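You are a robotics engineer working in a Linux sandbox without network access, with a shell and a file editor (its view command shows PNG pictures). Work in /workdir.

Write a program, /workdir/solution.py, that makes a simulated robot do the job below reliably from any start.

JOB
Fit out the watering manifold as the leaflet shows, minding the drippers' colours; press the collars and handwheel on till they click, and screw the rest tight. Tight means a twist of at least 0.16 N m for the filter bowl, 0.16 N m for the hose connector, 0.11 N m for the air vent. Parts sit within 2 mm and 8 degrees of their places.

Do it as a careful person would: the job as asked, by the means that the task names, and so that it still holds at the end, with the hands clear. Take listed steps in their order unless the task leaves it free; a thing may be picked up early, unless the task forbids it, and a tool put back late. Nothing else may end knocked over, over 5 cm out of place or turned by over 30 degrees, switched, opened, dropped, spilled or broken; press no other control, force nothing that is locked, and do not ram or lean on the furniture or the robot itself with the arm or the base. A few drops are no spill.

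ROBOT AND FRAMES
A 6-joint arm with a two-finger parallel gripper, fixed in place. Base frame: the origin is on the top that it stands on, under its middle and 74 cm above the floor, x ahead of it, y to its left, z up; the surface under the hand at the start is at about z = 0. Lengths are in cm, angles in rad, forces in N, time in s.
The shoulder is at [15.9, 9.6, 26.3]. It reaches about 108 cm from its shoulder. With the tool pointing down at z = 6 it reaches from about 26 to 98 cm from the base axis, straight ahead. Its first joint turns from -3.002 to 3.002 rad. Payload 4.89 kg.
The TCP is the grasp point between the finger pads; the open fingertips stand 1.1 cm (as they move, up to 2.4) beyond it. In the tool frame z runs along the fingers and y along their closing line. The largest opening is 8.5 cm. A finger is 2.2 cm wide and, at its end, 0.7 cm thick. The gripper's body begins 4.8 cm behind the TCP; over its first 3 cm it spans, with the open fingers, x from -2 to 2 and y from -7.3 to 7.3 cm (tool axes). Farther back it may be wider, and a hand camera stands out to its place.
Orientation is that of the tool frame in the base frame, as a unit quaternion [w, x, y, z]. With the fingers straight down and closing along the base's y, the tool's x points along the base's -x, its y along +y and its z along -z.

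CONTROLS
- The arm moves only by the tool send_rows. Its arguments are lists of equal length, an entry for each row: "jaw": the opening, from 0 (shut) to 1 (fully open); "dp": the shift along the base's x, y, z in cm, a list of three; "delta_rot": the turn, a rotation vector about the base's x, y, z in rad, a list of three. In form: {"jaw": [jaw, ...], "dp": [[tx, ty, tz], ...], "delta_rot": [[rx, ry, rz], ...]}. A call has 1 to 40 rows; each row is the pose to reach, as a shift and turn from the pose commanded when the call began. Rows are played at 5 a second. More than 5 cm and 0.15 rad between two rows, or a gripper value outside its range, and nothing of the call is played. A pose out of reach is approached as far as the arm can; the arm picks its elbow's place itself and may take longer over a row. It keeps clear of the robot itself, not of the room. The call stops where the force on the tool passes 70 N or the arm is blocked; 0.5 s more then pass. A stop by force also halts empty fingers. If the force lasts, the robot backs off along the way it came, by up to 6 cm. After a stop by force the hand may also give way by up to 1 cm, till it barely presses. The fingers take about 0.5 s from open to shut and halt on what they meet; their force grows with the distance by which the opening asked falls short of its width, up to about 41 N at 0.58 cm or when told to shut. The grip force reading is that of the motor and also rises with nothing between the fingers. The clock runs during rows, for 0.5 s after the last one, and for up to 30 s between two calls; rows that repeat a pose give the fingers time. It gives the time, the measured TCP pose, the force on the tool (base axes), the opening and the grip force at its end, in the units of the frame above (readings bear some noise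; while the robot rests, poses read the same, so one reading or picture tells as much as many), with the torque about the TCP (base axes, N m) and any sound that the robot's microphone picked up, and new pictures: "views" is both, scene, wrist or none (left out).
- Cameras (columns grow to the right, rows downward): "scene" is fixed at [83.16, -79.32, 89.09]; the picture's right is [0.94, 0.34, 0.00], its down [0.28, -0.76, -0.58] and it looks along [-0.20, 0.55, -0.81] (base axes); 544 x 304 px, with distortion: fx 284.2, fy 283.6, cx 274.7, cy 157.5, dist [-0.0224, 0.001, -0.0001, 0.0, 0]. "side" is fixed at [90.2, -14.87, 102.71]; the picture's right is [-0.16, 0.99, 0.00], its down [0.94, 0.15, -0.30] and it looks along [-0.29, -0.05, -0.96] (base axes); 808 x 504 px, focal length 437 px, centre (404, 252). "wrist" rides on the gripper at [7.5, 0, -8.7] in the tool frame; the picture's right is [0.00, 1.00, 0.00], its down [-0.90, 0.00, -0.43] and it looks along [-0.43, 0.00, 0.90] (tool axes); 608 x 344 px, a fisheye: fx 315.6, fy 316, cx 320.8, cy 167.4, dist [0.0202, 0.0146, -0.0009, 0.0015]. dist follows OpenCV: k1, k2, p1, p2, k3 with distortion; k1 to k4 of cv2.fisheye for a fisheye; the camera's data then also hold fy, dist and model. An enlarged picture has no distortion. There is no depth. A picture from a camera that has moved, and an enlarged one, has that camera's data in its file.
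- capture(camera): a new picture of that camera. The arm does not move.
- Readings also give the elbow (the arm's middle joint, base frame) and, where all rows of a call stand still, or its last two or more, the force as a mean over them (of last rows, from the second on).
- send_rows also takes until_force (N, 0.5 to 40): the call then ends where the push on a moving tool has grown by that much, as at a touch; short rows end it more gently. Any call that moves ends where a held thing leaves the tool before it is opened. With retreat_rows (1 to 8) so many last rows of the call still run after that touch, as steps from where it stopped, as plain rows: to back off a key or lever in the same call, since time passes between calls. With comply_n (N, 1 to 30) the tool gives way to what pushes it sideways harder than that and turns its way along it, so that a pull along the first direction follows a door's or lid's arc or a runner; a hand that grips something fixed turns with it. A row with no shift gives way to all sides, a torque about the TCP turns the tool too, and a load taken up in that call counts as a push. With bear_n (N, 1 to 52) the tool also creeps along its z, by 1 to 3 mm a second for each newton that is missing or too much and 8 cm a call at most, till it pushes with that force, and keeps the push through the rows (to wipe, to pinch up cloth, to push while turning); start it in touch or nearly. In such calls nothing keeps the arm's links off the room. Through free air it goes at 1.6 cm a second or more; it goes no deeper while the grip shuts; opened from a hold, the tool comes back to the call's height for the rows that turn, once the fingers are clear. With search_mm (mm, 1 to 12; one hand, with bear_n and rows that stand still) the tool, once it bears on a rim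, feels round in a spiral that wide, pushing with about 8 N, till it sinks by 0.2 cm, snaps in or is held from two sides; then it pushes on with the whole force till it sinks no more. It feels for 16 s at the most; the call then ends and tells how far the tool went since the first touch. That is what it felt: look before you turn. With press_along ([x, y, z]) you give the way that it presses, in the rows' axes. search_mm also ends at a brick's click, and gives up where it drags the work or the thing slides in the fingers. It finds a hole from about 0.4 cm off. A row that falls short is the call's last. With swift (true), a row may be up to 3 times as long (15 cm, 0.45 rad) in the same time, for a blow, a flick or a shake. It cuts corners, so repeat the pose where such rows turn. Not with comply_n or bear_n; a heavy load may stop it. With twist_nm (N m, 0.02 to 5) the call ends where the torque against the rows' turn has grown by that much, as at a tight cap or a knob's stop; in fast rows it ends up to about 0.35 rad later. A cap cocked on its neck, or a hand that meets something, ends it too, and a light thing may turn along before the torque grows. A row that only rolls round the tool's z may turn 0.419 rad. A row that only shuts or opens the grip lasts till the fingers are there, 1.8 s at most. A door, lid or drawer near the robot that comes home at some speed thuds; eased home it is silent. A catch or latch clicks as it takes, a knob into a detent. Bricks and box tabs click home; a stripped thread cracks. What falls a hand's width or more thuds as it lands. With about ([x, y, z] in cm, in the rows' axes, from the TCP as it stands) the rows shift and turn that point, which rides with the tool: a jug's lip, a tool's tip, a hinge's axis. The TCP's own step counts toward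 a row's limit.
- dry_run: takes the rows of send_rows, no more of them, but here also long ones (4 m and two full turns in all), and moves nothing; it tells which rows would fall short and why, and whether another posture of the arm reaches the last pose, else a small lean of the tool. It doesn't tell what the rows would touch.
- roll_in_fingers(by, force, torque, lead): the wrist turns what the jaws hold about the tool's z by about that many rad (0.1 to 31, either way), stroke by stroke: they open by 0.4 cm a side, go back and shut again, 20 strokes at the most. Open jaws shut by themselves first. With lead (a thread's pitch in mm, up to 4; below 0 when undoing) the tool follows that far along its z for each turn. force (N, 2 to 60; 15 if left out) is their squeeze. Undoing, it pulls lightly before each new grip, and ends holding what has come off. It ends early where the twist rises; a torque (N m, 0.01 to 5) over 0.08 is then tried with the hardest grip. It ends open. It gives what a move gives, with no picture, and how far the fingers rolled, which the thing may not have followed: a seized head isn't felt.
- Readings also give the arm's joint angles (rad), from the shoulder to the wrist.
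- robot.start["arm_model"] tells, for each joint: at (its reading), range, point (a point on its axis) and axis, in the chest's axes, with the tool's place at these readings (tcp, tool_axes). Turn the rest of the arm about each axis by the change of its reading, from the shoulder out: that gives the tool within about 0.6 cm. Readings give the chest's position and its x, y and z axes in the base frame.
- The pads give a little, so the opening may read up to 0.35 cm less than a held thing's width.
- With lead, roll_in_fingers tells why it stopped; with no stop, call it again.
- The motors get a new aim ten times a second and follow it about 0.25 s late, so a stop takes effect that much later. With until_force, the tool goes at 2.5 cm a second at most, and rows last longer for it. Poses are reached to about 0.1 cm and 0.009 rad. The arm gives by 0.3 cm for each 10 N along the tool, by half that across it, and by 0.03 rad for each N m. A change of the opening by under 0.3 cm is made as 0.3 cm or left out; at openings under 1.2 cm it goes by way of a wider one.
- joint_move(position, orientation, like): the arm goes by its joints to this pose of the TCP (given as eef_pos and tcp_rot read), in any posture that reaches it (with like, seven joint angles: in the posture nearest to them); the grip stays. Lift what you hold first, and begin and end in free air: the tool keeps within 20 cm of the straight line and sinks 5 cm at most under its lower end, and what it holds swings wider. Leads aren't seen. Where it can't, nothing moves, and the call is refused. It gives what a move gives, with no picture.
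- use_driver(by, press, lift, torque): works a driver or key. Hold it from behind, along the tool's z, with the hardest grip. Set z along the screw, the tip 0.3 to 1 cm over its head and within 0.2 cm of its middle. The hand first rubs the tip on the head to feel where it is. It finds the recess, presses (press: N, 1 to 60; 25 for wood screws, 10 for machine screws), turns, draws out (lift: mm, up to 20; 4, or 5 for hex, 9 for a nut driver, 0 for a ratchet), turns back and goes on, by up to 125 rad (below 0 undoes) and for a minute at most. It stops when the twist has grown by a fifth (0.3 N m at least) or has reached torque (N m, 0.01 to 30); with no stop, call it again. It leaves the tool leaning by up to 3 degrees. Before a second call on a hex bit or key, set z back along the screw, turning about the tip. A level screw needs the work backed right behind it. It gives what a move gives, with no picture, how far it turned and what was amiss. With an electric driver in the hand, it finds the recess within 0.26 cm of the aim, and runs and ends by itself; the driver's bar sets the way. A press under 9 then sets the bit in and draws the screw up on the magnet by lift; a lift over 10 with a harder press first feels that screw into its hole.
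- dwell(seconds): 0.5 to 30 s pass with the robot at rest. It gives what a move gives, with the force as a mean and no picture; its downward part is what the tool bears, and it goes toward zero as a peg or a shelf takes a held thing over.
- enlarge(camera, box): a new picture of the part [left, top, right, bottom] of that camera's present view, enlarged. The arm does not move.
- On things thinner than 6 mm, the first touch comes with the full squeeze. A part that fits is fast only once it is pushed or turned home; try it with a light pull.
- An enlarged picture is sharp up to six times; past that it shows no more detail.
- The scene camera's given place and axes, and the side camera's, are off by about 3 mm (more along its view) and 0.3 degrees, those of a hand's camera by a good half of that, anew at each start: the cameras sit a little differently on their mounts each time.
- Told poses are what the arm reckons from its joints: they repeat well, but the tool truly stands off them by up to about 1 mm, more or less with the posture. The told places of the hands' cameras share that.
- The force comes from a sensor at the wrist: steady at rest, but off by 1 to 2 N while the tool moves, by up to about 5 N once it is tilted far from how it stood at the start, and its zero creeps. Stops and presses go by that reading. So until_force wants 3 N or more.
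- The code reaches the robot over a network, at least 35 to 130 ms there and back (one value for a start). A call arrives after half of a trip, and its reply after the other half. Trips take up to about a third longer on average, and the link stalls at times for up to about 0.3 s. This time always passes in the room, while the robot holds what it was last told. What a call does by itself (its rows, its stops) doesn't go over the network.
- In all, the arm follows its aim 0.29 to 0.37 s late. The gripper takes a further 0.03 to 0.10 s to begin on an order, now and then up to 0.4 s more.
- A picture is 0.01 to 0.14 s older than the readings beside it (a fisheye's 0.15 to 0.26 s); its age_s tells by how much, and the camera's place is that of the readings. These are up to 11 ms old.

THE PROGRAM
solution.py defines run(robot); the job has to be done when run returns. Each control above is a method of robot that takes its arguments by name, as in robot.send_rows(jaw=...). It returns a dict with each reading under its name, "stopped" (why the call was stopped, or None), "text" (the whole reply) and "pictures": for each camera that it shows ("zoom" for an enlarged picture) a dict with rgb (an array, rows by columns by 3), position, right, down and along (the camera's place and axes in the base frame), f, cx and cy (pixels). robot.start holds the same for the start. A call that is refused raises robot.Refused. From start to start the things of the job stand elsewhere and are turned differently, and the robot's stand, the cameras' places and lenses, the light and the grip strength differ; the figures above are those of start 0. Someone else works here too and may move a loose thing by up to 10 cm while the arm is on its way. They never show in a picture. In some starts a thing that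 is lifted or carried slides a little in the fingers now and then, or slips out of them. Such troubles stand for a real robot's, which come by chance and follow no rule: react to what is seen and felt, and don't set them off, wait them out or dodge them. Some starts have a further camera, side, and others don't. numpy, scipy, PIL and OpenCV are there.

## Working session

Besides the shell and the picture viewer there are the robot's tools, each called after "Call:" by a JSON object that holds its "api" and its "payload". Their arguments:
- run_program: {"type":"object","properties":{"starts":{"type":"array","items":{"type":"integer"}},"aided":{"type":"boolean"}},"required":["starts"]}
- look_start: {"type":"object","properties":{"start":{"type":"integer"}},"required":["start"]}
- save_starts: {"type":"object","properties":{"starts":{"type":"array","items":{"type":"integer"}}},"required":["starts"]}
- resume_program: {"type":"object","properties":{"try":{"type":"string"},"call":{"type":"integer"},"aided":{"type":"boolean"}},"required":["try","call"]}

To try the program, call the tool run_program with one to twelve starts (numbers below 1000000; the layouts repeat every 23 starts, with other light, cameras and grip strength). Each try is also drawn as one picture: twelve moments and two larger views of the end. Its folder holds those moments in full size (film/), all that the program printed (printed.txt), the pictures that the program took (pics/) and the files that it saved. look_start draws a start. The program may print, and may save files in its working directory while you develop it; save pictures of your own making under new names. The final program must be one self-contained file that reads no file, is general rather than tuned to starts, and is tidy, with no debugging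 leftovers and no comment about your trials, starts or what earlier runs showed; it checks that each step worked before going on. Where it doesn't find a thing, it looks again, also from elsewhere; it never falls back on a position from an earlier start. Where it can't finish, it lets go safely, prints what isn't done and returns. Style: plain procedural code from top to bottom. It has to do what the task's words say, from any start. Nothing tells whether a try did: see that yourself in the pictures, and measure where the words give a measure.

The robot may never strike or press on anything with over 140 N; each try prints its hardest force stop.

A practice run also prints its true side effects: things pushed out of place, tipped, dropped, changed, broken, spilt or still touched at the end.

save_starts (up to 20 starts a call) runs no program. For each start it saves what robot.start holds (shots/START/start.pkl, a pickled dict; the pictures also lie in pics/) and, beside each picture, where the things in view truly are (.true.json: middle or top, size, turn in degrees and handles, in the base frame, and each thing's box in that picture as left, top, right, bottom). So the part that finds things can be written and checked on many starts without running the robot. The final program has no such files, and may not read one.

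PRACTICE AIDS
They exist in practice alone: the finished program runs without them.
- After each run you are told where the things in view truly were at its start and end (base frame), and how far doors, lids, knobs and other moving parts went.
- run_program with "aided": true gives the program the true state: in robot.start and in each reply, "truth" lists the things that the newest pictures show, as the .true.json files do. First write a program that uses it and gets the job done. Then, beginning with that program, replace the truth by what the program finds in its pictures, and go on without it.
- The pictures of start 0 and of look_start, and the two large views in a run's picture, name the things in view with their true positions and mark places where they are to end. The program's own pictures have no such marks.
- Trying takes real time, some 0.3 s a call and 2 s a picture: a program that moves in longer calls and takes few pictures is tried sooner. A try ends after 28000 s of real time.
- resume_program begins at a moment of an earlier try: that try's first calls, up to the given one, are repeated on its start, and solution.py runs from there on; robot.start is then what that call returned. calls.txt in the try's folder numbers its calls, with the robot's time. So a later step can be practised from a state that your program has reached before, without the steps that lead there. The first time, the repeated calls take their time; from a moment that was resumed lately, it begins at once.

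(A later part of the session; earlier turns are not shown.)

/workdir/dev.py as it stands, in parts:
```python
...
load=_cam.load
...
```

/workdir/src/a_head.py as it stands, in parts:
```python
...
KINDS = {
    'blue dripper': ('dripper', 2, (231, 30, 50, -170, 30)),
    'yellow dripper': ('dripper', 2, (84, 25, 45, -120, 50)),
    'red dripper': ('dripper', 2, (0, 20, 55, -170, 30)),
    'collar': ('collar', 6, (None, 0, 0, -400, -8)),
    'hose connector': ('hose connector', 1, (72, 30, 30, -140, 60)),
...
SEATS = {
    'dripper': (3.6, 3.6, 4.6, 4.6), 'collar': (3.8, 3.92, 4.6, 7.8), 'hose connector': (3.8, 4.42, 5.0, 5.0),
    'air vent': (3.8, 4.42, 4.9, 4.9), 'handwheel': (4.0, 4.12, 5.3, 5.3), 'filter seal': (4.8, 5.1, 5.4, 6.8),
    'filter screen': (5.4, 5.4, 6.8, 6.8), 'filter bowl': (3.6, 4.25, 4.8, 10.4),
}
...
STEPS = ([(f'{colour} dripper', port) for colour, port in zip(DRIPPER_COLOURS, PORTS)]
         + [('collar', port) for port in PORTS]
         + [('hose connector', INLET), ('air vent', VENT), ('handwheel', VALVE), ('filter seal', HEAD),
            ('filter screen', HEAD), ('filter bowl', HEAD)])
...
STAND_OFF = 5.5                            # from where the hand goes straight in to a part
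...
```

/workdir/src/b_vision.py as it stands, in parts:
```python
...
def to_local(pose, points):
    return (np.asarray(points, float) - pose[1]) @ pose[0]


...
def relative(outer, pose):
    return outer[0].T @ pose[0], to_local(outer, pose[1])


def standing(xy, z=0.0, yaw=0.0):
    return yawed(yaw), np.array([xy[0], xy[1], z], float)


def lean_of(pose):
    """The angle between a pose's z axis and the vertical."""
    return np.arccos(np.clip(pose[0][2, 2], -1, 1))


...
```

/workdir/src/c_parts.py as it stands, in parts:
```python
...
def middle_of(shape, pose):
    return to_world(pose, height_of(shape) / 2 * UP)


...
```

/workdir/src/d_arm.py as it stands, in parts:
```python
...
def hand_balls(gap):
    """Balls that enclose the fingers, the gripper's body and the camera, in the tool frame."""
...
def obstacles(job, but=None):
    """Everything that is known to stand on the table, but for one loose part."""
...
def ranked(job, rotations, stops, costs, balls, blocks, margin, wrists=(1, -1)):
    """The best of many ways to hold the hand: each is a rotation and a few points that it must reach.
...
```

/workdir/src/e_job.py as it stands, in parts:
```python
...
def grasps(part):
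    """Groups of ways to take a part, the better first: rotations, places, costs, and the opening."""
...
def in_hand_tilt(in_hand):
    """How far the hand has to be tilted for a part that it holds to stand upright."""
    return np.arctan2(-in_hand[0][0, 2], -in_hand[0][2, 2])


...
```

```bash
cd /workdir && sed -n 300,600p src/e_job.py; cat src/f_dbg.py; cat dev.py; cat t21.py; cat exp/collect.py
```

```text
    room = np.min([distances(spots + z * UP, obstacles(job)) for z in (0.5, 8)], axis=0) - radius_of(shape)
    reach = np.linalg.norm(spots - JOINT_POINTS[0] * [1, 1, 0], axis=1)
    costs = np.maximum(9 - room, 0) + 0.5 * np.maximum(np.abs(reach - 56) - 14, 0) + 0.03 * np.linalg.norm(spots - job.hand[1], axis=1)
    return spots[room > 1.5][np.argsort(costs[room > 1.5])]


def resting_tilts(job):
    """Tilts of the hand at which the held part could rest on the table: standing, lying, upside down."""
    held, tilt = job.held, in_hand_tilt(job.held.pose)
    tilts = [tilt - np.sign(tilt) * quarter * np.pi / 2 for quarter in range(held.shape == 'dripper', 3)]
    return [t for t in tilts if abs(t) < MOST_TILT and held.square] + [-np.arcsin(job.hand[0][2, 0])]


def set_down(job):
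    """Put the held part on a free place, as nearly upright as can be, so that it can be taken better."""
    held, balls = job.held, hand_balls(job.gap + 0.9)
    for tilt, place in [(tilt, place) for tilt in resting_tilts(job) for place in free_spots(job, held.shape)[:12]]:
        rotations = hand_rotations(np.linspace(-np.pi, np.pi, 24, endpoint=False), tilt)
        pose = compose((rotations[0], np.zeros(3)), held.pose)
        lowest = min(lowest_point(held.shape, pose), (balls[:, :3] @ rotations[0][2] - balls[:, 3]).min() - 0.1)
        points = (place - rotations @ middle_of(held.shape, held.pose)) * [1, 1, 0] - lowest * UP
        index = go_best(job, rotations, points[:, None] + np.outer([3, 0], UP), np.zeros(24), balls, obstacles(job), 0)
        if index is not None:
            break
    else:
        raise Setback(f'there is no free place for the {held.kind}')
    settle(job, (rotations[index], points[index] + 3 * UP), 0.1)
    shift(job, -4 * UP, 0.2, until_force=4)
    check_hold(job)
    pose = held_pose(job)
    log('  set down', pose[1], 'lean', round(lean_of(pose), 2), 'tilt', round(tilt, 2), 'low', round(lowest_point(held.shape, pose), 2))  #dbg
    let_go(job)
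    part = Record(kind=held.kind, shape=held.shape, pose=standing(pose[1]) if lean_of(pose) < 0.1 else pose, merit=1.0)
    if lean_of(pose) >= 0.1 or not held.square:
        job.lost = pose[1] * [1, 1, 0]
        part = examine(job, held.kind, middle_of(held.shape, pose))
    job.loose += [part] * (part is not None)


def seat_ways(job, shape, at, in_hand):
    """Ways to hold a part upright well above its seat, close above it, and on it."""
    home, _, _, over = SEATS[shape]
    feet = to_world(job.manifold, [at + (z,) for z in (max(over + 1.3, 10), over + 1.3, home)])
    return upright_ways(in_hand, feet, yaw_of(job.manifold))


def postures_for(job, shape, at):
    """The postures of the wrist in which a part can be fitted."""
    rotations, stops = seat_ways(job, shape, at, upright_grip(shape))
    balls, blocks = hand_balls(GRIPS[shape][2] + 0.9), obstacles(job)
    return {np.sign(joints[4]) for _, joints in ranked(job, rotations, stops, np.zeros(24), balls, blocks, 0)}


def fetch(job, kind, at):
    """Get a part of this kind into the hand so that it can be fitted."""
    for _ in range(10):
        if job.held is not None:
            if can_be_fitted(job.held):
                return
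            set_down(job)
        if job.lost is not None or not any(part.kind == kind for part in job.loose):
            survey(job, kind)
        parts = [part for part in job.loose if part.kind == kind]
        if not parts:
            raise Setback(f'no {kind} is to be seen')
        part = min(parts, key=lambda p: abs(np.linalg.norm(p.pose[1]) - 50) - 100 * (lean_of(p.pose) + p.pose[1][2]))
        rotation, point = approach(job, part, postures_for(job, part.shape, at))
        off = find_again(job, part)
        if off is not None:
            part.pose = part.pose[0], part.pose[1] + off
            grip(job, part, (rotation, point + off))
    raise Setback(f'the {kind} cannot be taken upright')


# ---------------------------------------------------------------------------------------------
# Fitting a part

def manifold_behind_hand(job):
    """The manifold's model, with what is in the hand hiding some of it."""
    model = manifold_model(job.fitted, with_board=True)
    if job.held is not None:
        model.screens = [(job.held.shape, relative(job.manifold, held_pose(job)))]
    return model


def check_manifold(job, view, at):
    """Measure the manifold anew, and search for it if it is no longer there."""
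    before = to_world(job.manifold, at + (0,))
    pose, quality = fit([view], job.manifold, manifold_behind_hand(job), (.3, .3, 0, 0, 0, .01), pivot=at + (0,))
    if quality < 0.3:
        log('  manifold quality', quality)  #dbg
        found = [(pose, quality + 0.05), fit_manifold(view, job.manifold, job.fitted),
                 spot_manifold(view, job.manifold[1], 14, job.fitted)]
        pose, quality = max(found, key=lambda f: f[1])
    if quality < 0.2:
        view = look_at(job, job.manifold[1], 42)
        pose, quality = spot_manifold(view, job.manifold[1], 24, job.fitted)
        job.manifold = pose if quality > 0.25 else job.manifold
        raise Setback('the manifold is not where it was')
    job.manifold = pose
    if np.linalg.norm(to_world(pose, at + (0,)) - before) > 0.8:
        raise Setback('the manifold has moved')
    return quality  #dbg


def measure_held(job, close):
    """Measure how the part lies in the fingers, in case it has slid."""
    shape = job.held.shape
    if shape == 'filter seal':
        close.focal, close.gap = close.focal * [job.gap / GRIPS[shape][2], 1], GRIPS[shape][2]
    middle, model, start = GRIPS[shape][0] * UP, make_model([(shape, standing((0, 0)))]), held_pose(job)
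    start = job.hand[0] @ turn([0, in_hand_tilt(job.held.pose), 0]) @ np.diag([-1.0, 1, -1]), start[1]
    kept = slide(close, start, model, (.25, .12, 0, 0, 0, 0))
    kept, quality = fit([close], kept, model, (.3, .1, .03, 0, .005, 0), (5, 3, 2, 2), middle)
    fits = [(kept, quality + 0.1)]
    if quality < 0.62:
        eye = to_local(kept, close.pose[1]) - middle
        for depth in (0, -0.4, -0.8, -1.3, 0.4):
            pose = nudged(kept, np.r_[eye * depth / eye[2] * [1, 0, 1], 0, 0, 0])
            pose = slide(close, pose, model, (.9, 0, 0, 0, .3, 0), middle)
            fits.append(fit([close], pose, model, (.3, .05, .4, 0, .15, 0), (7, 5, 3, 2, 2), middle))
    pose, quality = max(fits, key=lambda f: f[1])
    log('  held', job.held.pose[1], [(to_local(job.hand, p[1]).round(2).tolist(), round(float(in_hand_tilt(relative(job.hand, p))), 2), round(q, 2)) for p, q in (fits[0], max(fits[1:] or fits, key=lambda f: f[1]))], 'SLID' * (pose is not kept))  #dbg
    job.held.pose = relative(job.hand, pose)


def line_up(job, at):
    """Carry the held part to its seat and hold it upright just above that. Gives the seat's place."""
    shape = job.held.shape
    job.held.tries += 1
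    rotations, stops = seat_ways(job, shape, at, job.held.pose)
    index = go_best(job, rotations, stops, np.zeros(24), hand_balls(GRIPS[shape][2] + 0.9), obstacles(job), 0)
    if index is None:
        raise Setback(f'there is no free way to the seat of the {job.held.kind}')
    if stops[index, 0, 2] > stops[index, 1, 2] + 1:
        check_manifold(job, look(job), at)
        shift(job, stops[index, 1] - job.hand[1], 0.8, until_force=8)
        check_hold(job)
    view = look(job)
    quality = check_manifold(job, view, at)
    close = look_closely(job, view, to_world(held_pose(job), 0.3 * height_of(shape) * UP), 2.5 + radius_of(shape))
    fine, fineness = fit([close], job.manifold, manifold_behind_hand(job), (.1, .1, 0, 0, 0, 0), (5, 3, 2))
    log('  seat', to_world(job.manifold, at + (0,)), round(quality, 2), fine[1] - job.manifold[1], round(fineness, 2))  #dbg
    seat = to_world(job.manifold, at + (0,)) + 0.5 * (fine[1] - job.manifold[1]) * (fineness > 0.2)
    measure_held(job, close)
    if not can_be_fitted(Record(**{**vars(job.held), 'tries': 0})):
        raise Setback(f'the {job.held.kind} has slid in the fingers')
    rotation = upright_ways(job.held.pose, [seat], yaw_of(job.manifold))[0][index]
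    settle(job, (rotation, seat + (SEATS[shape][3] + 0.4) * UP - rotation @ job.held.pose[1]), 0.04)
    check_hold(job)
    return seat


def tell(job, tag, reply):  #dbg
    extra = {k: v for k, v in reply.items() if k in ('fingers rolled', 'strokes')}  #dbg
    log('   ', tag, reply['time_s'], held_pose(job)[1] if job.held else job.hand[1], 'F', job.force, 'gap', job.gap, 'STOP' * bool(reply['stopped']), extra or '')  #dbg


def push(job, force, way=0.0):
    """Push down with this force, after a free way of at most that length, and ease off again."""
    more = max(force - max(job.force[2], 0), 4)
    reply = shift(job, -(max(way, 0) + 0.055 * more + 0.2) * UP, 0.15 if force < 12 else 0.1, until_force=more)
    tell(job, f'push {force}', reply)  #dbg
    if job.force[2] > 6:
        shift(job, 0.025 * job.force[2] * UP)
    check_hold(job)


def lower(job, seat):
    """Lower the held part until it rests on its seat, and feel for the way in if it stops on a rim."""
    home, rest, rim, over = SEATS[job.held.shape]
    if over > rim + 1:
        reply = shift(job, seat + (rim + 0.4) * UP - held_pose(job)[1], 0.3, until_force=9)
        tell(job, 'down', reply)  #dbg
        if not reply['stopped']:
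            settle(job, (job.hand[0], job.hand[1] + seat + (rim + 0.35) * UP - held_pose(job)[1]), 0.06)
    push(job, 10, foot_height(job) - rest)
    if foot_height(job) > rest + 0.22:
        reply = send(job, np.zeros((10, 3)), bear_n=12, search_mm=4, press_along=[0, 0, -1])
        tell(job, 'search', reply)  #dbg
        check_hold(job)
    if foot_height(job) > rest + 0.22:
        shift(job, (over + 1 - foot_height(job)) * UP, 0.5)
        check_hold(job)
        raise Setback(f'the {job.held.kind} does not go onto its seat')
    log('    off', ((held_pose(job)[1] - seat) @ job.hand[0])[:2])  #dbg


def screw(job):
    """Turn the part between the fingers until it is tight."""
    shape, rolled = job.held.shape, 0.0
    while rolled < 34:
        reply = note(job, job.robot.roll_in_fingers(by=24 if rolled == 0 else 6, force=20, lead=2,
                                                    torque=1.7 * TIGHT[shape]))
        tell(job, 'roll', reply)  #dbg
        rolled += max(reply['fingers rolled'], 1)
        if 'twist' in (reply['stopped'] or ''):
            return True
    return False


def press(job):
    """Press the held part home; a collar or the handwheel until it clicks."""
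    snapping = job.held.shape in SNAPPING
    for force in (16, 24, 32) if snapping else (16, 26) if job.held.shape == 'filter seal' else (20,):
        if not (snapping and 'snap' in job.heard):
            push(job, force)
    return not snapping or 'snap' in job.heard


def press_with_fingertips(job, shape, seat):
    """Press on a part's top, harder than it can be pushed in the grip."""
    set_opening(job, 1.7 if shape == 'collar' else 0.9)
    top = SEATS[shape][1] + height_of(shape)
    settle(job, (hand_rotations(yaw_of(job.hand) + np.pi, 0), seat + (top + 3 + tip_length(job.gap)) * UP), 0.06)
    push(job, 10, 3)
    push(job, 38)
    if 'snap' not in job.heard:
        send(job, np.zeros((8, 3)), bear_n=52)
    shift(job, 5 * UP, 0.8)
    set_opening(job, GRIPS[shape][2] + 0.9)
    return 'snap' in job.heard


def inspect(job, kind, at):
    """Look at a part that has been let go on its seat. Gives how far it stands above its home."""
    shape = KINDS[kind][0]
    view = look(job)
    check_manifold(job, view, at)
    pose = compose(job.manifold, standing(at, SEATS[shape][0]))
    close = look_closely(job, view, to_world(pose, height_of(shape) / 2 * UP), 2 + radius_of(shape))
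    screens = [(s, relative(pose, compose(job.manifold, p))) for s, p in job.fitted if shape == s == 'collar']
    model = make_model([(shape, standing((0, 0)))], screens)
    found = slide(close, pose, model, (0, 0, 1.0, 0, 0, 0))
    found, quality = fit([close], found, model, (.03, .03, .3, 0, 0, 0), (5, 3, 2, 2))
    log('  inspect', found[1] - pose[1], round(quality, 2), round(coverage(view, likeness(view, kind), shape, pose), 2))  #dbg
    return found[1][2] - pose[1][2] if quality > 0.2 else np.inf


def fit_part(job, kind, at):
    shape = KINDS[kind][0]
    fetch(job, kind, at)
    seat = line_up(job, at)
    job.heard = ''
    lower(job, seat)
    fast = screw(job) if shape in TIGHT else press(job)
    let_go(job)
    if not fast and shape in SNAPPING:
        fast = press_with_fingertips(job, shape, seat)
    job.wanted[kind] -= 1
    job.fitted.append((shape, standing(at, SEATS[shape][0])))
    height = inspect(job, kind, at)
    if not fast or abs(height) > 0.3: print('DOUBT', kind, fast, height)  #dbg


def new_job(robot):
    job = Record(robot=robot, opening=FULL_OPENING, mount=np.zeros(6), manifold=None, leaflet=None, rack=[], loose=[],
                 fitted=[], lost=None, spots=[], held=None, heard='', wanted={kind: KINDS[kind][1] for kind in KINDS})
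    note(job, robot.start)
    return job


def run(robot):
    robot = Counted(robot)  #dbg
    job = new_job(robot)
    if not restore(job):  #dbg
        find_manifold(job)
        calibrate_camera(job)
        survey(job)
    while len(job.fitted) < len(STEPS):
        kind, at = STEPS[len(job.fitted)]
        for attempt in range(7):
            checkpoint(job, kind)  #dbg
            try:
                fit_part(job, kind, at)
                break
            except Setback as setback:
                print('SETBACK', len(job.fitted), setback, robot.calls)
                log('SETBACK', setback)  #dbg
                if STEPS[len(job.fitted) % 18] != (kind, at): break  #dbg
        else:
            return
    print('all done')
import base64, pickle  #dbg
STATE = None  #dbg
class Counted:  #dbg
    def __init__(self, robot): self.__dict__.update(inner=robot, calls=0, start=robot.start, Refused=robot.Refused, clock=robot.start.get('time_s', 0))  #dbg
    def __getattr__(self, name):  #dbg
        def call(**k):  #dbg
            self.calls += 1  #dbg
            r = getattr(self.inner, name)(**k)  #dbg
            self.clock = r.get('time_s') or self.clock  #dbg
            return r  #dbg
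        return call  #dbg
def checkpoint(job, tag):  #dbg
    log('==', len(job.fitted), tag, 'call', job.robot.calls, 't', job.robot.clock)  #dbg
    pickle.dump({**{k: v for k, v in vars(job).items() if k != 'robot'}, 'calls': job.robot.calls}, open(f'state_{job.robot.calls}.pkl', 'wb'))  #dbg
def restore(job):  #dbg
    if STATE is None: return False  #dbg
    state = pickle.loads(base64.b64decode(STATE))  #dbg
    job.robot.calls = state.pop('calls')  #dbg
    vars(job).update(state)  #dbg
    return True  #dbg
import glob,json,pickle,time,os,sys
import numpy as np,cv2
np.set_printoptions(precision=3,suppress=True,linewidth=200)
exec(''.join(open(f).read() for f in sorted(glob.glob('/workdir/src/[a-y]_*.py'))))
import cam as _cam
load=_cam.load
things,start=_cam.things,_cam.start
CT=np.array([[0,1,0],[-.9022,0,-.4313],[-.4313,0,.9022]])
def wview(f,gap=8.5):
    c=_cam.load(f);W=np.array([c['right'],c['down'],c['along']]).T;R=W@CT
    return make_view(c,(R,c['position']-R@CAMERA_AT),gap)
def draw(im,view,pose,model,col=(255,0,255),k=1):
    for p in project(view,visible_edges(view,pose,model)[0]): cv2.circle(im,(int((p[0]+.5)*k*8-4),int((p[1]+.5)*k*8-4)),5,col,-1,cv2.LINE_AA,3)
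def tile(ims,cols,out='/workdir/pics/m.png',size=None):
    if size: ims=[cv2.resize(i,size,interpolation=cv2.INTER_AREA) for i in ims]
    ims=list(ims)
    while len(ims)%cols: ims.append(ims[0]*0)
    cv2.imwrite(out,np.vstack([np.hstack(ims[i:i+cols]) for i in range(0,len(ims),cols)]))
def yaw_of(p): return np.degrees(np.arctan2(p[0][1,0],p[0][0,0]))
def state(run,call):
    f=glob.glob(f'/workdir/runs/{run}*/state_{call}.pkl')[0]
    return Record(**pickle.load(open(f,'rb')))
def gview(g,mount,wide=None):
    v=make_view(g['picture'],g['hand'],g['gap']); remount(v,mount); v.wood=v.wood if wide is None else wood_tone(make_view(wide["picture"]).tone); return v
def drops(pattern='runs/02[6-9]*'):
    for f in sorted(glob.glob(f'/workdir/{pattern}/drop_*.pkl'),key=lambda f:(f.split('/')[-2],int(f.split('_')[-1][:-4]))):
        d=Record(**pickle.load(open(f,'rb'))); d.job=Record(**d.job); d.name=f.split('/')[-2][9:]+'/'+f.split('_')[-1][:-4]
        yield d
from dev import *
def small(z,k=0.62):
    p=dict(z['picture']); p['rgb']=cv2.resize(p['rgb'],None,fx=k,fy=k,interpolation=cv2.INTER_AREA); k=p['rgb'].shape[0]/z['picture']['rgb'].shape[0]
    for n in('f','cx','cy'): p[n]*=k
    return dict(z,picture=p)
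out=[]
for d in drops():
    if d.kind=='air vent' and not d.truth: continue
    V=[gview(small(z),d.job.mount,g) for g,z in d.closes]
    d.job.loose=[p for p in d.job.loose if p.kind!='x']
    point=d.target+np.random.default_rng(1).uniform(-1.5,1.5,3)
    b=locate(d.job,V,d.kind,point); one=locate(d.job,V[:1],d.kind,point); none=locate(d.job,V[:1],'air vent' if 'scr' in d.kind else 'filter screen',point)
    print(d.name,d.kind,'%.2f one %.2f none %.2f'%(b.merit,one.merit,none.merit),'err',middle_of(b.shape,b.pose)-d.target,'lean',round(np.degrees(lean_of(b.pose))),[t['tilt'] for t in d.truth][:1],'low %.2f'%lowest_point(b.shape,b.pose))
    out.append((d.name,d.job,b))
pickle.dump(out,open('/tmp/fallen.pkl','wb'))


def grab(job, box=None):
    reply = job.robot.capture(camera='wrist') if box is None else job.robot.enlarge(camera='wrist', box=box)
    picture = dict(reply['pictures']['wrist' if box is None else 'zoom'])
    return dict(picture=picture, hand=job.hand, gap=job.gap, truth=reply.get('truth'))


def aim(job, point, distance, heading=None, tilt=0.0):
    headings, tilts = heading_grid((0, 0.25, -0.25, 0.5, -0.5))
    rotations = hand_rotations(headings, tilts)
    eyes = point - distance * rotations @ unit(np.array([-0.36, 0, 1]))
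    costs = 2.5 * np.abs(tilts - tilt) + (0 if heading is None else 1.5 * np.abs(wrap(headings - heading)))
    sight = np.linspace(eyes, np.tile(point, (len(eyes), 1)), 20)[:-2]
    costs += 5 * (distances(sight, large_obstacles(job)).min(0) < 0.5)
    stops = (eyes - rotations @ CAMERA_AT)[:, None]
    if go_best(job, rotations, stops, costs, carried_balls(job), obstacles(job), 2) is None:
        raise Setback('the camera cannot get to its place')


NAMES = {'collar': 'locking collar'}


def run(robot):
    import copy
    robot = Counted(robot)
    job = new_job(robot)
    rng = np.random.default_rng(int(abs(robot.start['pictures']['scene']['position'][0]) * 1000))
    find_manifold(job)
    calibrate_camera(job)
    wide = []
    for xy in [(26, 0), (-30, 2), (-30, -10), (-36, 16), (28, 14)]:
        point = to_world(job.manifold, xy + (0,))
        try:
            aim(job, point, 42)
        except Setback:
            continue
        g = grab(job)
        wide.append(dict(g, point=point))
        view = make_view(g['picture'], job.hand, job.gap); remount(view, job.mount)
        take_stock(job, view, point, 36)
    save = lambda name, data: pickle.dump(dict(data, job=copy.deepcopy({k: v for k, v in vars(job).items() if k != 'robot'})), open(name, 'wb'))
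    save('wide.pkl', dict(wide=wide))
    first = {(t['name'], tuple(t['centre'])) for g in wide for t in g['truth']}
    print(sorted({n for n, _ in first}))
    order = [0, 6, 12, 13, 14, 15, 16, 17, 7, 1, 8, 2]
    for n, k in enumerate(order):
        kind, at = STEPS[k]
        at = PORTS[rng.integers(6)] if k < 12 else at
        try:
            fetch(job, kind, at)
            a, b = held_pose(job)[1], to_world(job.manifold, at + (0,))
            share = min(rng.uniform(0.2, 1.25), 1)
            foot = (a + share * (b - a)) * [1, 1, 0] + UP * max(rng.uniform(7, 10), SEATS[job.held.shape][3] + 1.3) + np.r_[rng.normal(0, .8, 2), 0]
            rotations = hand_rotations(np.linspace(-np.pi, np.pi, 24, endpoint=False), rng.choice([0, 0, .2, -.3, .45, -.5]))
            stops = (foot - rotations @ job.held.pose[1])[:, None]
            if go_best(job, rotations, stops, np.zeros(24), carried_balls(job), obstacles(job), 0.5) is None:
                print('no way', kind); foot = held_pose(job)[1]
            shape, job.held = job.held.shape, None
            job.opening = 8.5
            shift(job, np.r_[rng.normal(0, 1.5, 2), 1], 0.8)
        except Setback as e:
            print('setback', kind, e)
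            if 'left the' not in str(e): continue
            foot = job.hand[1]; shape = KINDS[kind][0]; job.opening = 8.5
        job.wanted[kind] -= 1
        note(job, robot.dwell(seconds=2))
        point = foot * [1, 1, 0]
        try:
            aim(job, point, 36)
            over = grab(job)
            ts = [t for t in over['truth'] if t['name'] == NAMES.get(kind, kind) and not any(nm == t['name'] and np.linalg.norm(np.array(c) - t['centre']) < .5 for nm, c in first)]
            print(n, kind, 'drop', foot, [(t['centre'], t['tilt']) for t in ts])
            if ts:
                target = np.array(ts[0]['centre']); first.add((ts[0]['name'], tuple(ts[0]['centre'])))
            else:
                view = make_view(over['picture'], job.hand, job.gap)
                pl = patches(view, likeness(view, kind, wood_tone(view)), point, 14, 1.2, 1.4)
                pl = [p for p in pl if np.linalg.norm(p[:2] - to_world(job.manifold, VALVE + (0,))[:2]) > 3]
                target = pl[0] if pl else point + UP
            job.loose.append(Record(kind='x', shape=shape, pose=standing(target, max(target[2] - 1.5, 0)), merit=3, distance=0))
            closes, h0 = [], yaw_of(job.hand) + np.pi
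            for j in range(3):
                aim(job, target, 22, h0 + 2.1 * j, 0.25)
                g = grab(job)
                view = make_view(g['picture'], job.hand, job.gap); remount(view, job.mount)
                half = np.clip((2.2 + 0.5 * max(height_of(shape), 2 * radius_of(shape))) * pixels_per_cm(view, target), 50, 165)
                middle = np.clip(project(view, target), half, np.array(view.size) - half)
                closes.append((g, grab(job, np.r_[middle - half, middle + half].astype(int).tolist())))
            save(f'drop_{n}.pkl', dict(kind=kind, foot=foot, over=over, closes=closes, truth=ts, target=target))
        except Setback as e:
            print('setback', kind, e)
```

```bash
cd /workdir && cat > t22.py <<'E'
from dev import *
out=pickle.load(open('/tmp/fallen.pkl','rb'))
for name,job,part in out:
    if len(sys.argv)>1: job.fitted=[(KINDS[k][0],standing(at,SEATS[KINDS[k][0]][0])) for k,at in STEPS[:[k for k,_ in STEPS].index(part.kind)+(3 if part.kind=='collar' else 0)]]
    job.loose=[p for p in job.loose if np.linalg.norm(middle_of(p.shape,p.pose)-middle_of(part.shape,part.pose))>2]
    blocks=obstacles(job); t=time.time(); res='NONE'
    for n,(rotations,points,costs,opening) in enumerate(grasps(part)):
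        stops = points[:, None] - rotations[:, None, :, 2] * np.array([STAND_OFF, 3, 1.2, 0])[:, None]
        r=ranked(job,rotations,stops,costs,hand_balls(opening),blocks,0.05)
        if r:
            k=r[0][0]; ax=part.pose[0][:,2]@rotations[k]
            ih=relative((rotations[k],points[k]),part.pose)
            res=f'tier {n} n={len(r)} cost {costs[k]:.1f} open {opening:.1f} tilt {np.pi-lean_of((rotations[k],0)):.2f} axis {ax} inhand {in_hand_tilt(ih):.2f} foot {ih[1]}'
            break
    print(name,part.kind,'lean %.2f'%lean_of(part.pose),to_local(job.manifold,middle_of(part.shape,part.pose)).round(1),res,'%.1fs'%(time.time()-t))
E
ls /tmp/fallen.pkl && python3 t22.py 1
```

```text
/tmp/fallen.pkl
466/0 blue dripper lean 1.13 [-9.5  8.4  1.3] tier 2 n=54 cost 4.0 open 2.9 tilt 0.16 axis [-0.961 -0.    -0.278] inhand 1.29 foot [2.427 0.    2.702] 0.6s
466/1 collar lean 1.57 [-2.9  0.9  2.5] tier 2 n=140 cost 4.3 open 4.0 tilt 0.16 axis [ 0.987 -0.    -0.159] inhand -1.41 foot [-0.79   0.     2.277] 0.7s
466/2 hose connector lean 1.90 [-19.3   8.7   1.2] tier 0 n=10 cost 3.7 open 4.2 tilt 0.64 axis [ 0.951  0.    -0.308] inhand -1.26 foot [-0.763  0.     2.047] 0.3s
466/4 handwheel lean 1.08 [ 6.2 -0.1  2.7] tier 1 n=6 cost 4.0 open 4.3 tilt 0.00 axis [-0.878  0.077 -0.472] inhand 1.08 foot [ 1.543 -0.096  2.629] 0.5s
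466/5 filter seal lean 0.52 [-4.8  4.6  4.1] tier 0 n=138 cost 3.7 open 5.2 tilt 0.32 axis [ 0.169 -0.17  -0.971] inhand -0.17 foot [-0.908  0.068  2.621] 0.7s
466/6 filter screen lean 1.57 [ 1.1 -1.   2.3] tier 4 n=4 cost 13.9 open 6.6 tilt 0.16 axis [ 0.     1.    -0.001] inhand -0.16 foot [-0.    -2.5    1.803] 1.5s
466/8 collar lean 3.14 [-1.9  1.4  1.9] tier 3 n=24 cost 9.1 open 3.2 tilt 0.16 axis [-0.158 -0.003  0.987] inhand 2.98 foot [0.101 0.002 1.168] 3.1s
466/9 yellow dripper lean 1.70 [-17.2   5.7   0.8] tier 2 n=121 cost 4.8 open 2.9 tilt 0.16 axis [-0.999 -0.    -0.035] inhand 1.54 foot [2.524 0.    2.24 ] 0.5s
466/10 collar lean 1.57 [-13.   26.3   1.4] tier 0 n=14 cost 3.2 open 4.2 tilt 0.48 axis [ 0.886  0.    -0.464] inhand -1.09 foot [-0.851  0.     2.245] 0.3s
466/11 red dripper lean 1.70 [8.6 0.3 1.8] NONE 1.4s
467/0 blue dripper lean 1.69 [-4.5  0.5  1.9] tier 3 n=36 cost 7.7 open 2.1 tilt 0.32 axis [0.905 0.    0.426] inhand -2.01 foot [-1.905 -0.     1.254] 0.5s
467/1 collar lean 1.58 [-17.2  -2.4   1.4] tier 0 n=4 cost 3.7 open 4.2 tilt 0.32 axis [-0.952 -0.    -0.306] inhand 1.26 foot [0.914 0.    2.093] 0.3s
467/2 hose connector lean 1.89 [-19.9  -2.8   1.2] tier 0 n=7 cost 3.2 open 4.2 tilt 0.80 axis [-0.889  0.    -0.459] inhand 1.09 foot [0.713 0.    2.168] 0.3s
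467/6 filter screen lean 1.57 [6.1 0.2 2.3] NONE 2.3s
467/8 collar lean 1.57 [-22.6 -15.6   1.4] tier 0 n=11 cost 3.2 open 4.2 tilt 0.48 axis [-0.887  0.    -0.462] inhand 1.09 foot [ 0.852 -0.     2.243] 0.3s
467/9 yellow dripper lean 1.69 [-22.8   3.3   0.8] tier 2 n=124 cost 4.8 open 2.9 tilt 0.16 axis [ 0.999  0.    -0.045] inhand -1.53 foot [-2.523  0.     2.263] 0.5s
467/10 collar lean 0.03 [20.3 -9.8  0.8] tier 0 n=23 cost 0.0 open 4.6 tilt 0.00 axis [-0.001 -0.026 -1.   ] inhand 0.00 foot [0.    0.    2.813] 0.1s
467/11 red dripper lean 1.70 [-6.9 -0.4  1.8] tier 4 n=80 cost 13.7 open 5.3 tilt 0.00 axis [ 0.172 -0.977  0.126] inhand -2.20 foot [-0.29   2.057  1.588] 1.4s
469/0 blue dripper lean 1.69 [-9.5  0.7  1.9] tier 2 n=24 cost 6.4 open 2.9 tilt 0.32 axis [ 0.977  0.087 -0.195] inhand -1.37 foot [-1.656 -0.182  2.411] 0.5s
469/1 collar lean 1.57 [-16.6  10.    1.4] tier 2 n=4 cost 6.6 open 4.0 tilt 0.64 axis [0.802 0.    0.598] inhand -2.21 foot [-0.77  -0.     1.226] 0.4s
469/2 hose connector lean 1.90 [3.4 8.7 1.2] tier 2 n=6 cost 6.9 open 4.0 tilt 0.16 axis [0.972 0.164 0.168] inhand -1.74 foot [ 0.021 -0.33   2.015] 0.4s
469/4 handwheel lean 3.14 [ 9.3 -9.9  1.3] tier 2 n=1271 cost 6.8 open 4.8 tilt 0.96 axis [-0.821  0.     0.571] inhand 2.18 foot [ 0.012 -0.     1.513] 3.6s
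469/5 filter seal lean 0.52 [10.  -7.6  2.2] tier 2 n=238 cost 4.0 open 5.0 tilt 0.64 axis [-0.916 -0.    -0.402] inhand 1.16 foot [0.586 0.    2.057] 1.1s
469/6 filter screen lean 1.57 [ 2.8 -0.1  2.3] tier 4 n=74 cost 13.4 open 6.6 tilt 0.00 axis [ 0.174  0.985 -0.001] inhand -1.57 foot [-0.434 -2.462  1.802] 1.6s
469/8 collar lean 0.00 [  5.1 -11.1   0.8] tier 0 n=23 cost 0.0 open 4.6 tilt 0.00 axis [ 0.001 -0.001 -1.   ] inhand -0.00 foot [0.    0.    2.813] 0.0s
469/9 yellow dripper lean 1.70 [-6.4 -1.   1.8] tier 4 n=4 cost 13.7 open 5.3 tilt 0.00 axis [0.086 0.988 0.13 ] inhand -2.56 foot [-0.146 -2.079  1.58 ] 1.1s
469/10 collar lean 1.57 [-16.6  10.    1.4] tier 2 n=4 cost 6.6 open 4.0 tilt 0.64 axis [ 0.801 -0.     0.599] inhand -2.21 foot [-0.769  0.     1.225] 0.4s
469/11 red dripper lean 1.69 [-19.9 -10.    0.8] tier 2 n=122 cost 4.8 open 2.9 tilt 0.16 axis [ 0.999  0.    -0.038] inhand -1.53 foot [-2.524  0.     2.245] 0.5s
```

```bash
cd /workdir && ls runs | tail -30; grep -h -B30 inspect runs/025*/log.txt | grep -E "^==|inspect|roll" | awk '/^==/{k=$3" "$4} /inspect/{print k, $0} /roll/{print k,$0}' | sort | cut -c1-150 | head -120
```

```text
017_start11
018_start11
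019_start11
020_start11
021_start11
022_start11
023_start11
024_start230
024_start233
024_start238
024_start245
025_start461
025_start462
025_start463
025_start464
025_start465
025_start466
026_start466
026_start467
026_start469
027_start233
027_start466
027_start469
027_start470
027_start472
027_start473
027_start474
027_start476
027_start477
027_start478
air vent     roll 752.1 [40.263 -6.497  3.812] F [ 0.27  0.81 -0.89] gap 3.76  {'fingers rolled': 17.104, 'strokes': 6}
air vent     roll 776.9 [40.157 -6.427  3.762] F [ 0.02  0.12 -0.82] gap 3.76 STOP {'fingers rolled': 1.902, 'strokes': 3}
air vent   inspect [-0.005 -0.003  0.005] 0.59 0.68
blue dripper   inspect [ 0.005 -0.038  0.034] 0.65 0.99
blue dripper   inspect [ 0.026 -0.019  0.044] 0.65 1.0
blue dripper   inspect [ 0.036 -0.001  0.015] 0.66 1.0
blue dripper   inspect [ 0.04  -0.043  0.048] 0.62 0.88
blue dripper   inspect [ 0.064 -0.03   0.055] 0.57 0.89
blue dripper   inspect [-0.002  0.042 -0.017] 0.68 0.98
blue dripper   inspect [-0.006  0.016 -0.025] 0.68 0.97
blue dripper   inspect [0.013 0.011 0.036] 0.62 1.0
blue dripper   inspect [0.015 0.016 0.029] 0.64 1.0
blue dripper   inspect [0.021 0.022 0.041] 0.65 0.99
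collar call   inspect [ 0.009  0.039 -0.053] 0.68 0.24
collar call   inspect [ 0.014  0.096 -0.039] 0.6 0.37
collar call   inspect [ 0.025 -0.019 -0.056] 0.59 0.51
collar call   inspect [ 0.027 -0.018 -0.039] 0.61 0.41
collar call   inspect [ 0.029 -0.003 -0.05 ] 0.58 0.51
collar call   inspect [ 0.04  -0.016 -0.025] 0.61 0.49
collar call   inspect [ 0.041 -0.036 -0.038] 0.53 0.41
collar call   inspect [ 0.045 -0.051 -0.065] 0.59 0.41
collar call   inspect [ 0.046 -0.049 -0.075] 0.48 0.41
collar call   inspect [ 0.048 -0.002 -0.057] 0.65 0.49
collar call   inspect [ 0.068 -0.06  -0.078] 0.57 0.34
collar call   inspect [-0.011  0.079 -0.088] 0.65 0.22
collar call   inspect [-0.022  0.085 -0.05 ] 0.59 0.23
collar call   inspect [-0.039  0.021 -0.068] 0.52 0.17
collar call   inspect [-0.04   0.008 -0.04 ] 0.63 0.33
filter bowl     roll 1014.8 [36.952  0.535  3.725] F [ 0.84  0.49 -0.8 ] gap 7.05  {'fingers rolled': 15.882, 'strokes': 6}
filter bowl     roll 1049.2 [37.19   0.605  3.627] F [ 0.19  0.02 -1.36] gap 7.09 STOP {'fingers rolled': 3.159, 'strokes': 4}
filter bowl   inspect [ 0.004  0.011 -0.06 ] 0.5 0.7
filter screen   inspect [-0.036  0.018 -0.01 ] 0.69 0.42
filter seal   inspect [-0.023  0.063  0.002] 0.74 0.87
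handwheel call   inspect [-0.019  0.019  0.028] 0.72 1.0
hose connector     roll 631.6 [30.824 12.379  3.807] F [ 0.49  0.49 -0.03] gap 4.16  {'fingers rolled': 16.232, 'strokes': 6}
hose connector     roll 656.8 [30.761 12.281  3.726] F [ 0.31  0.01 -0.81] gap 4.16 STOP {'fingers rolled': 2.321, 'strokes': 3}
hose connector   inspect [-0.006  0.037  0.001] 0.75 0.99
red dripper   inspect [ 0.004 -0.017  0.074] 0.61 0.79
red dripper   inspect [ 0.01  -0.016  0.033] 0.64 0.99
red dripper   inspect [ 0.01  -0.045  0.025] 0.62 0.82
red dripper   inspect [ 0.042  0.032 -0.028] 0.67 0.98
red dripper   inspect [ 0.047  0.025 -0.032] 0.72 0.96
red dripper   inspect [-0.009 -0.     0.046] 0.62 0.99
red dripper   inspect [-0.011  0.011  0.011] 0.58 0.98
red dripper   inspect [-0.012  0.021  0.098] 0.62 1.0
red dripper   inspect [-0.017  0.007 -0.027] 0.17 1.0
red dripper   inspect [0.04  0.012 0.053] 0.7 0.99
red dripper   inspect [0.052 0.019 0.057] 0.67 0.99
yellow dripper   inspect [ 0.022  0.006 -0.012] 0.68 0.96
yellow dripper   inspect [ 0.024 -0.04   0.038] 0.63 0.99
yellow dripper   inspect [ 0.027 -0.031  0.024] 0.72 0.97
yellow dripper   inspect [-0.024  0.014  0.05 ] 0.57 0.92
yellow dripper   inspect [-0.041  0.001  0.052] 0.64 0.97
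yellow dripper   inspect [0.008 0.009 0.071] 0.6 0.92
yellow dripper   inspect [0.022 0.007 0.065] 0.65 0.95
yellow dripper   inspect [0.034 0.007 0.045] 0.67 0.99
yellow dripper   inspect [0.037 0.016 0.084] 0.64 0.99
```

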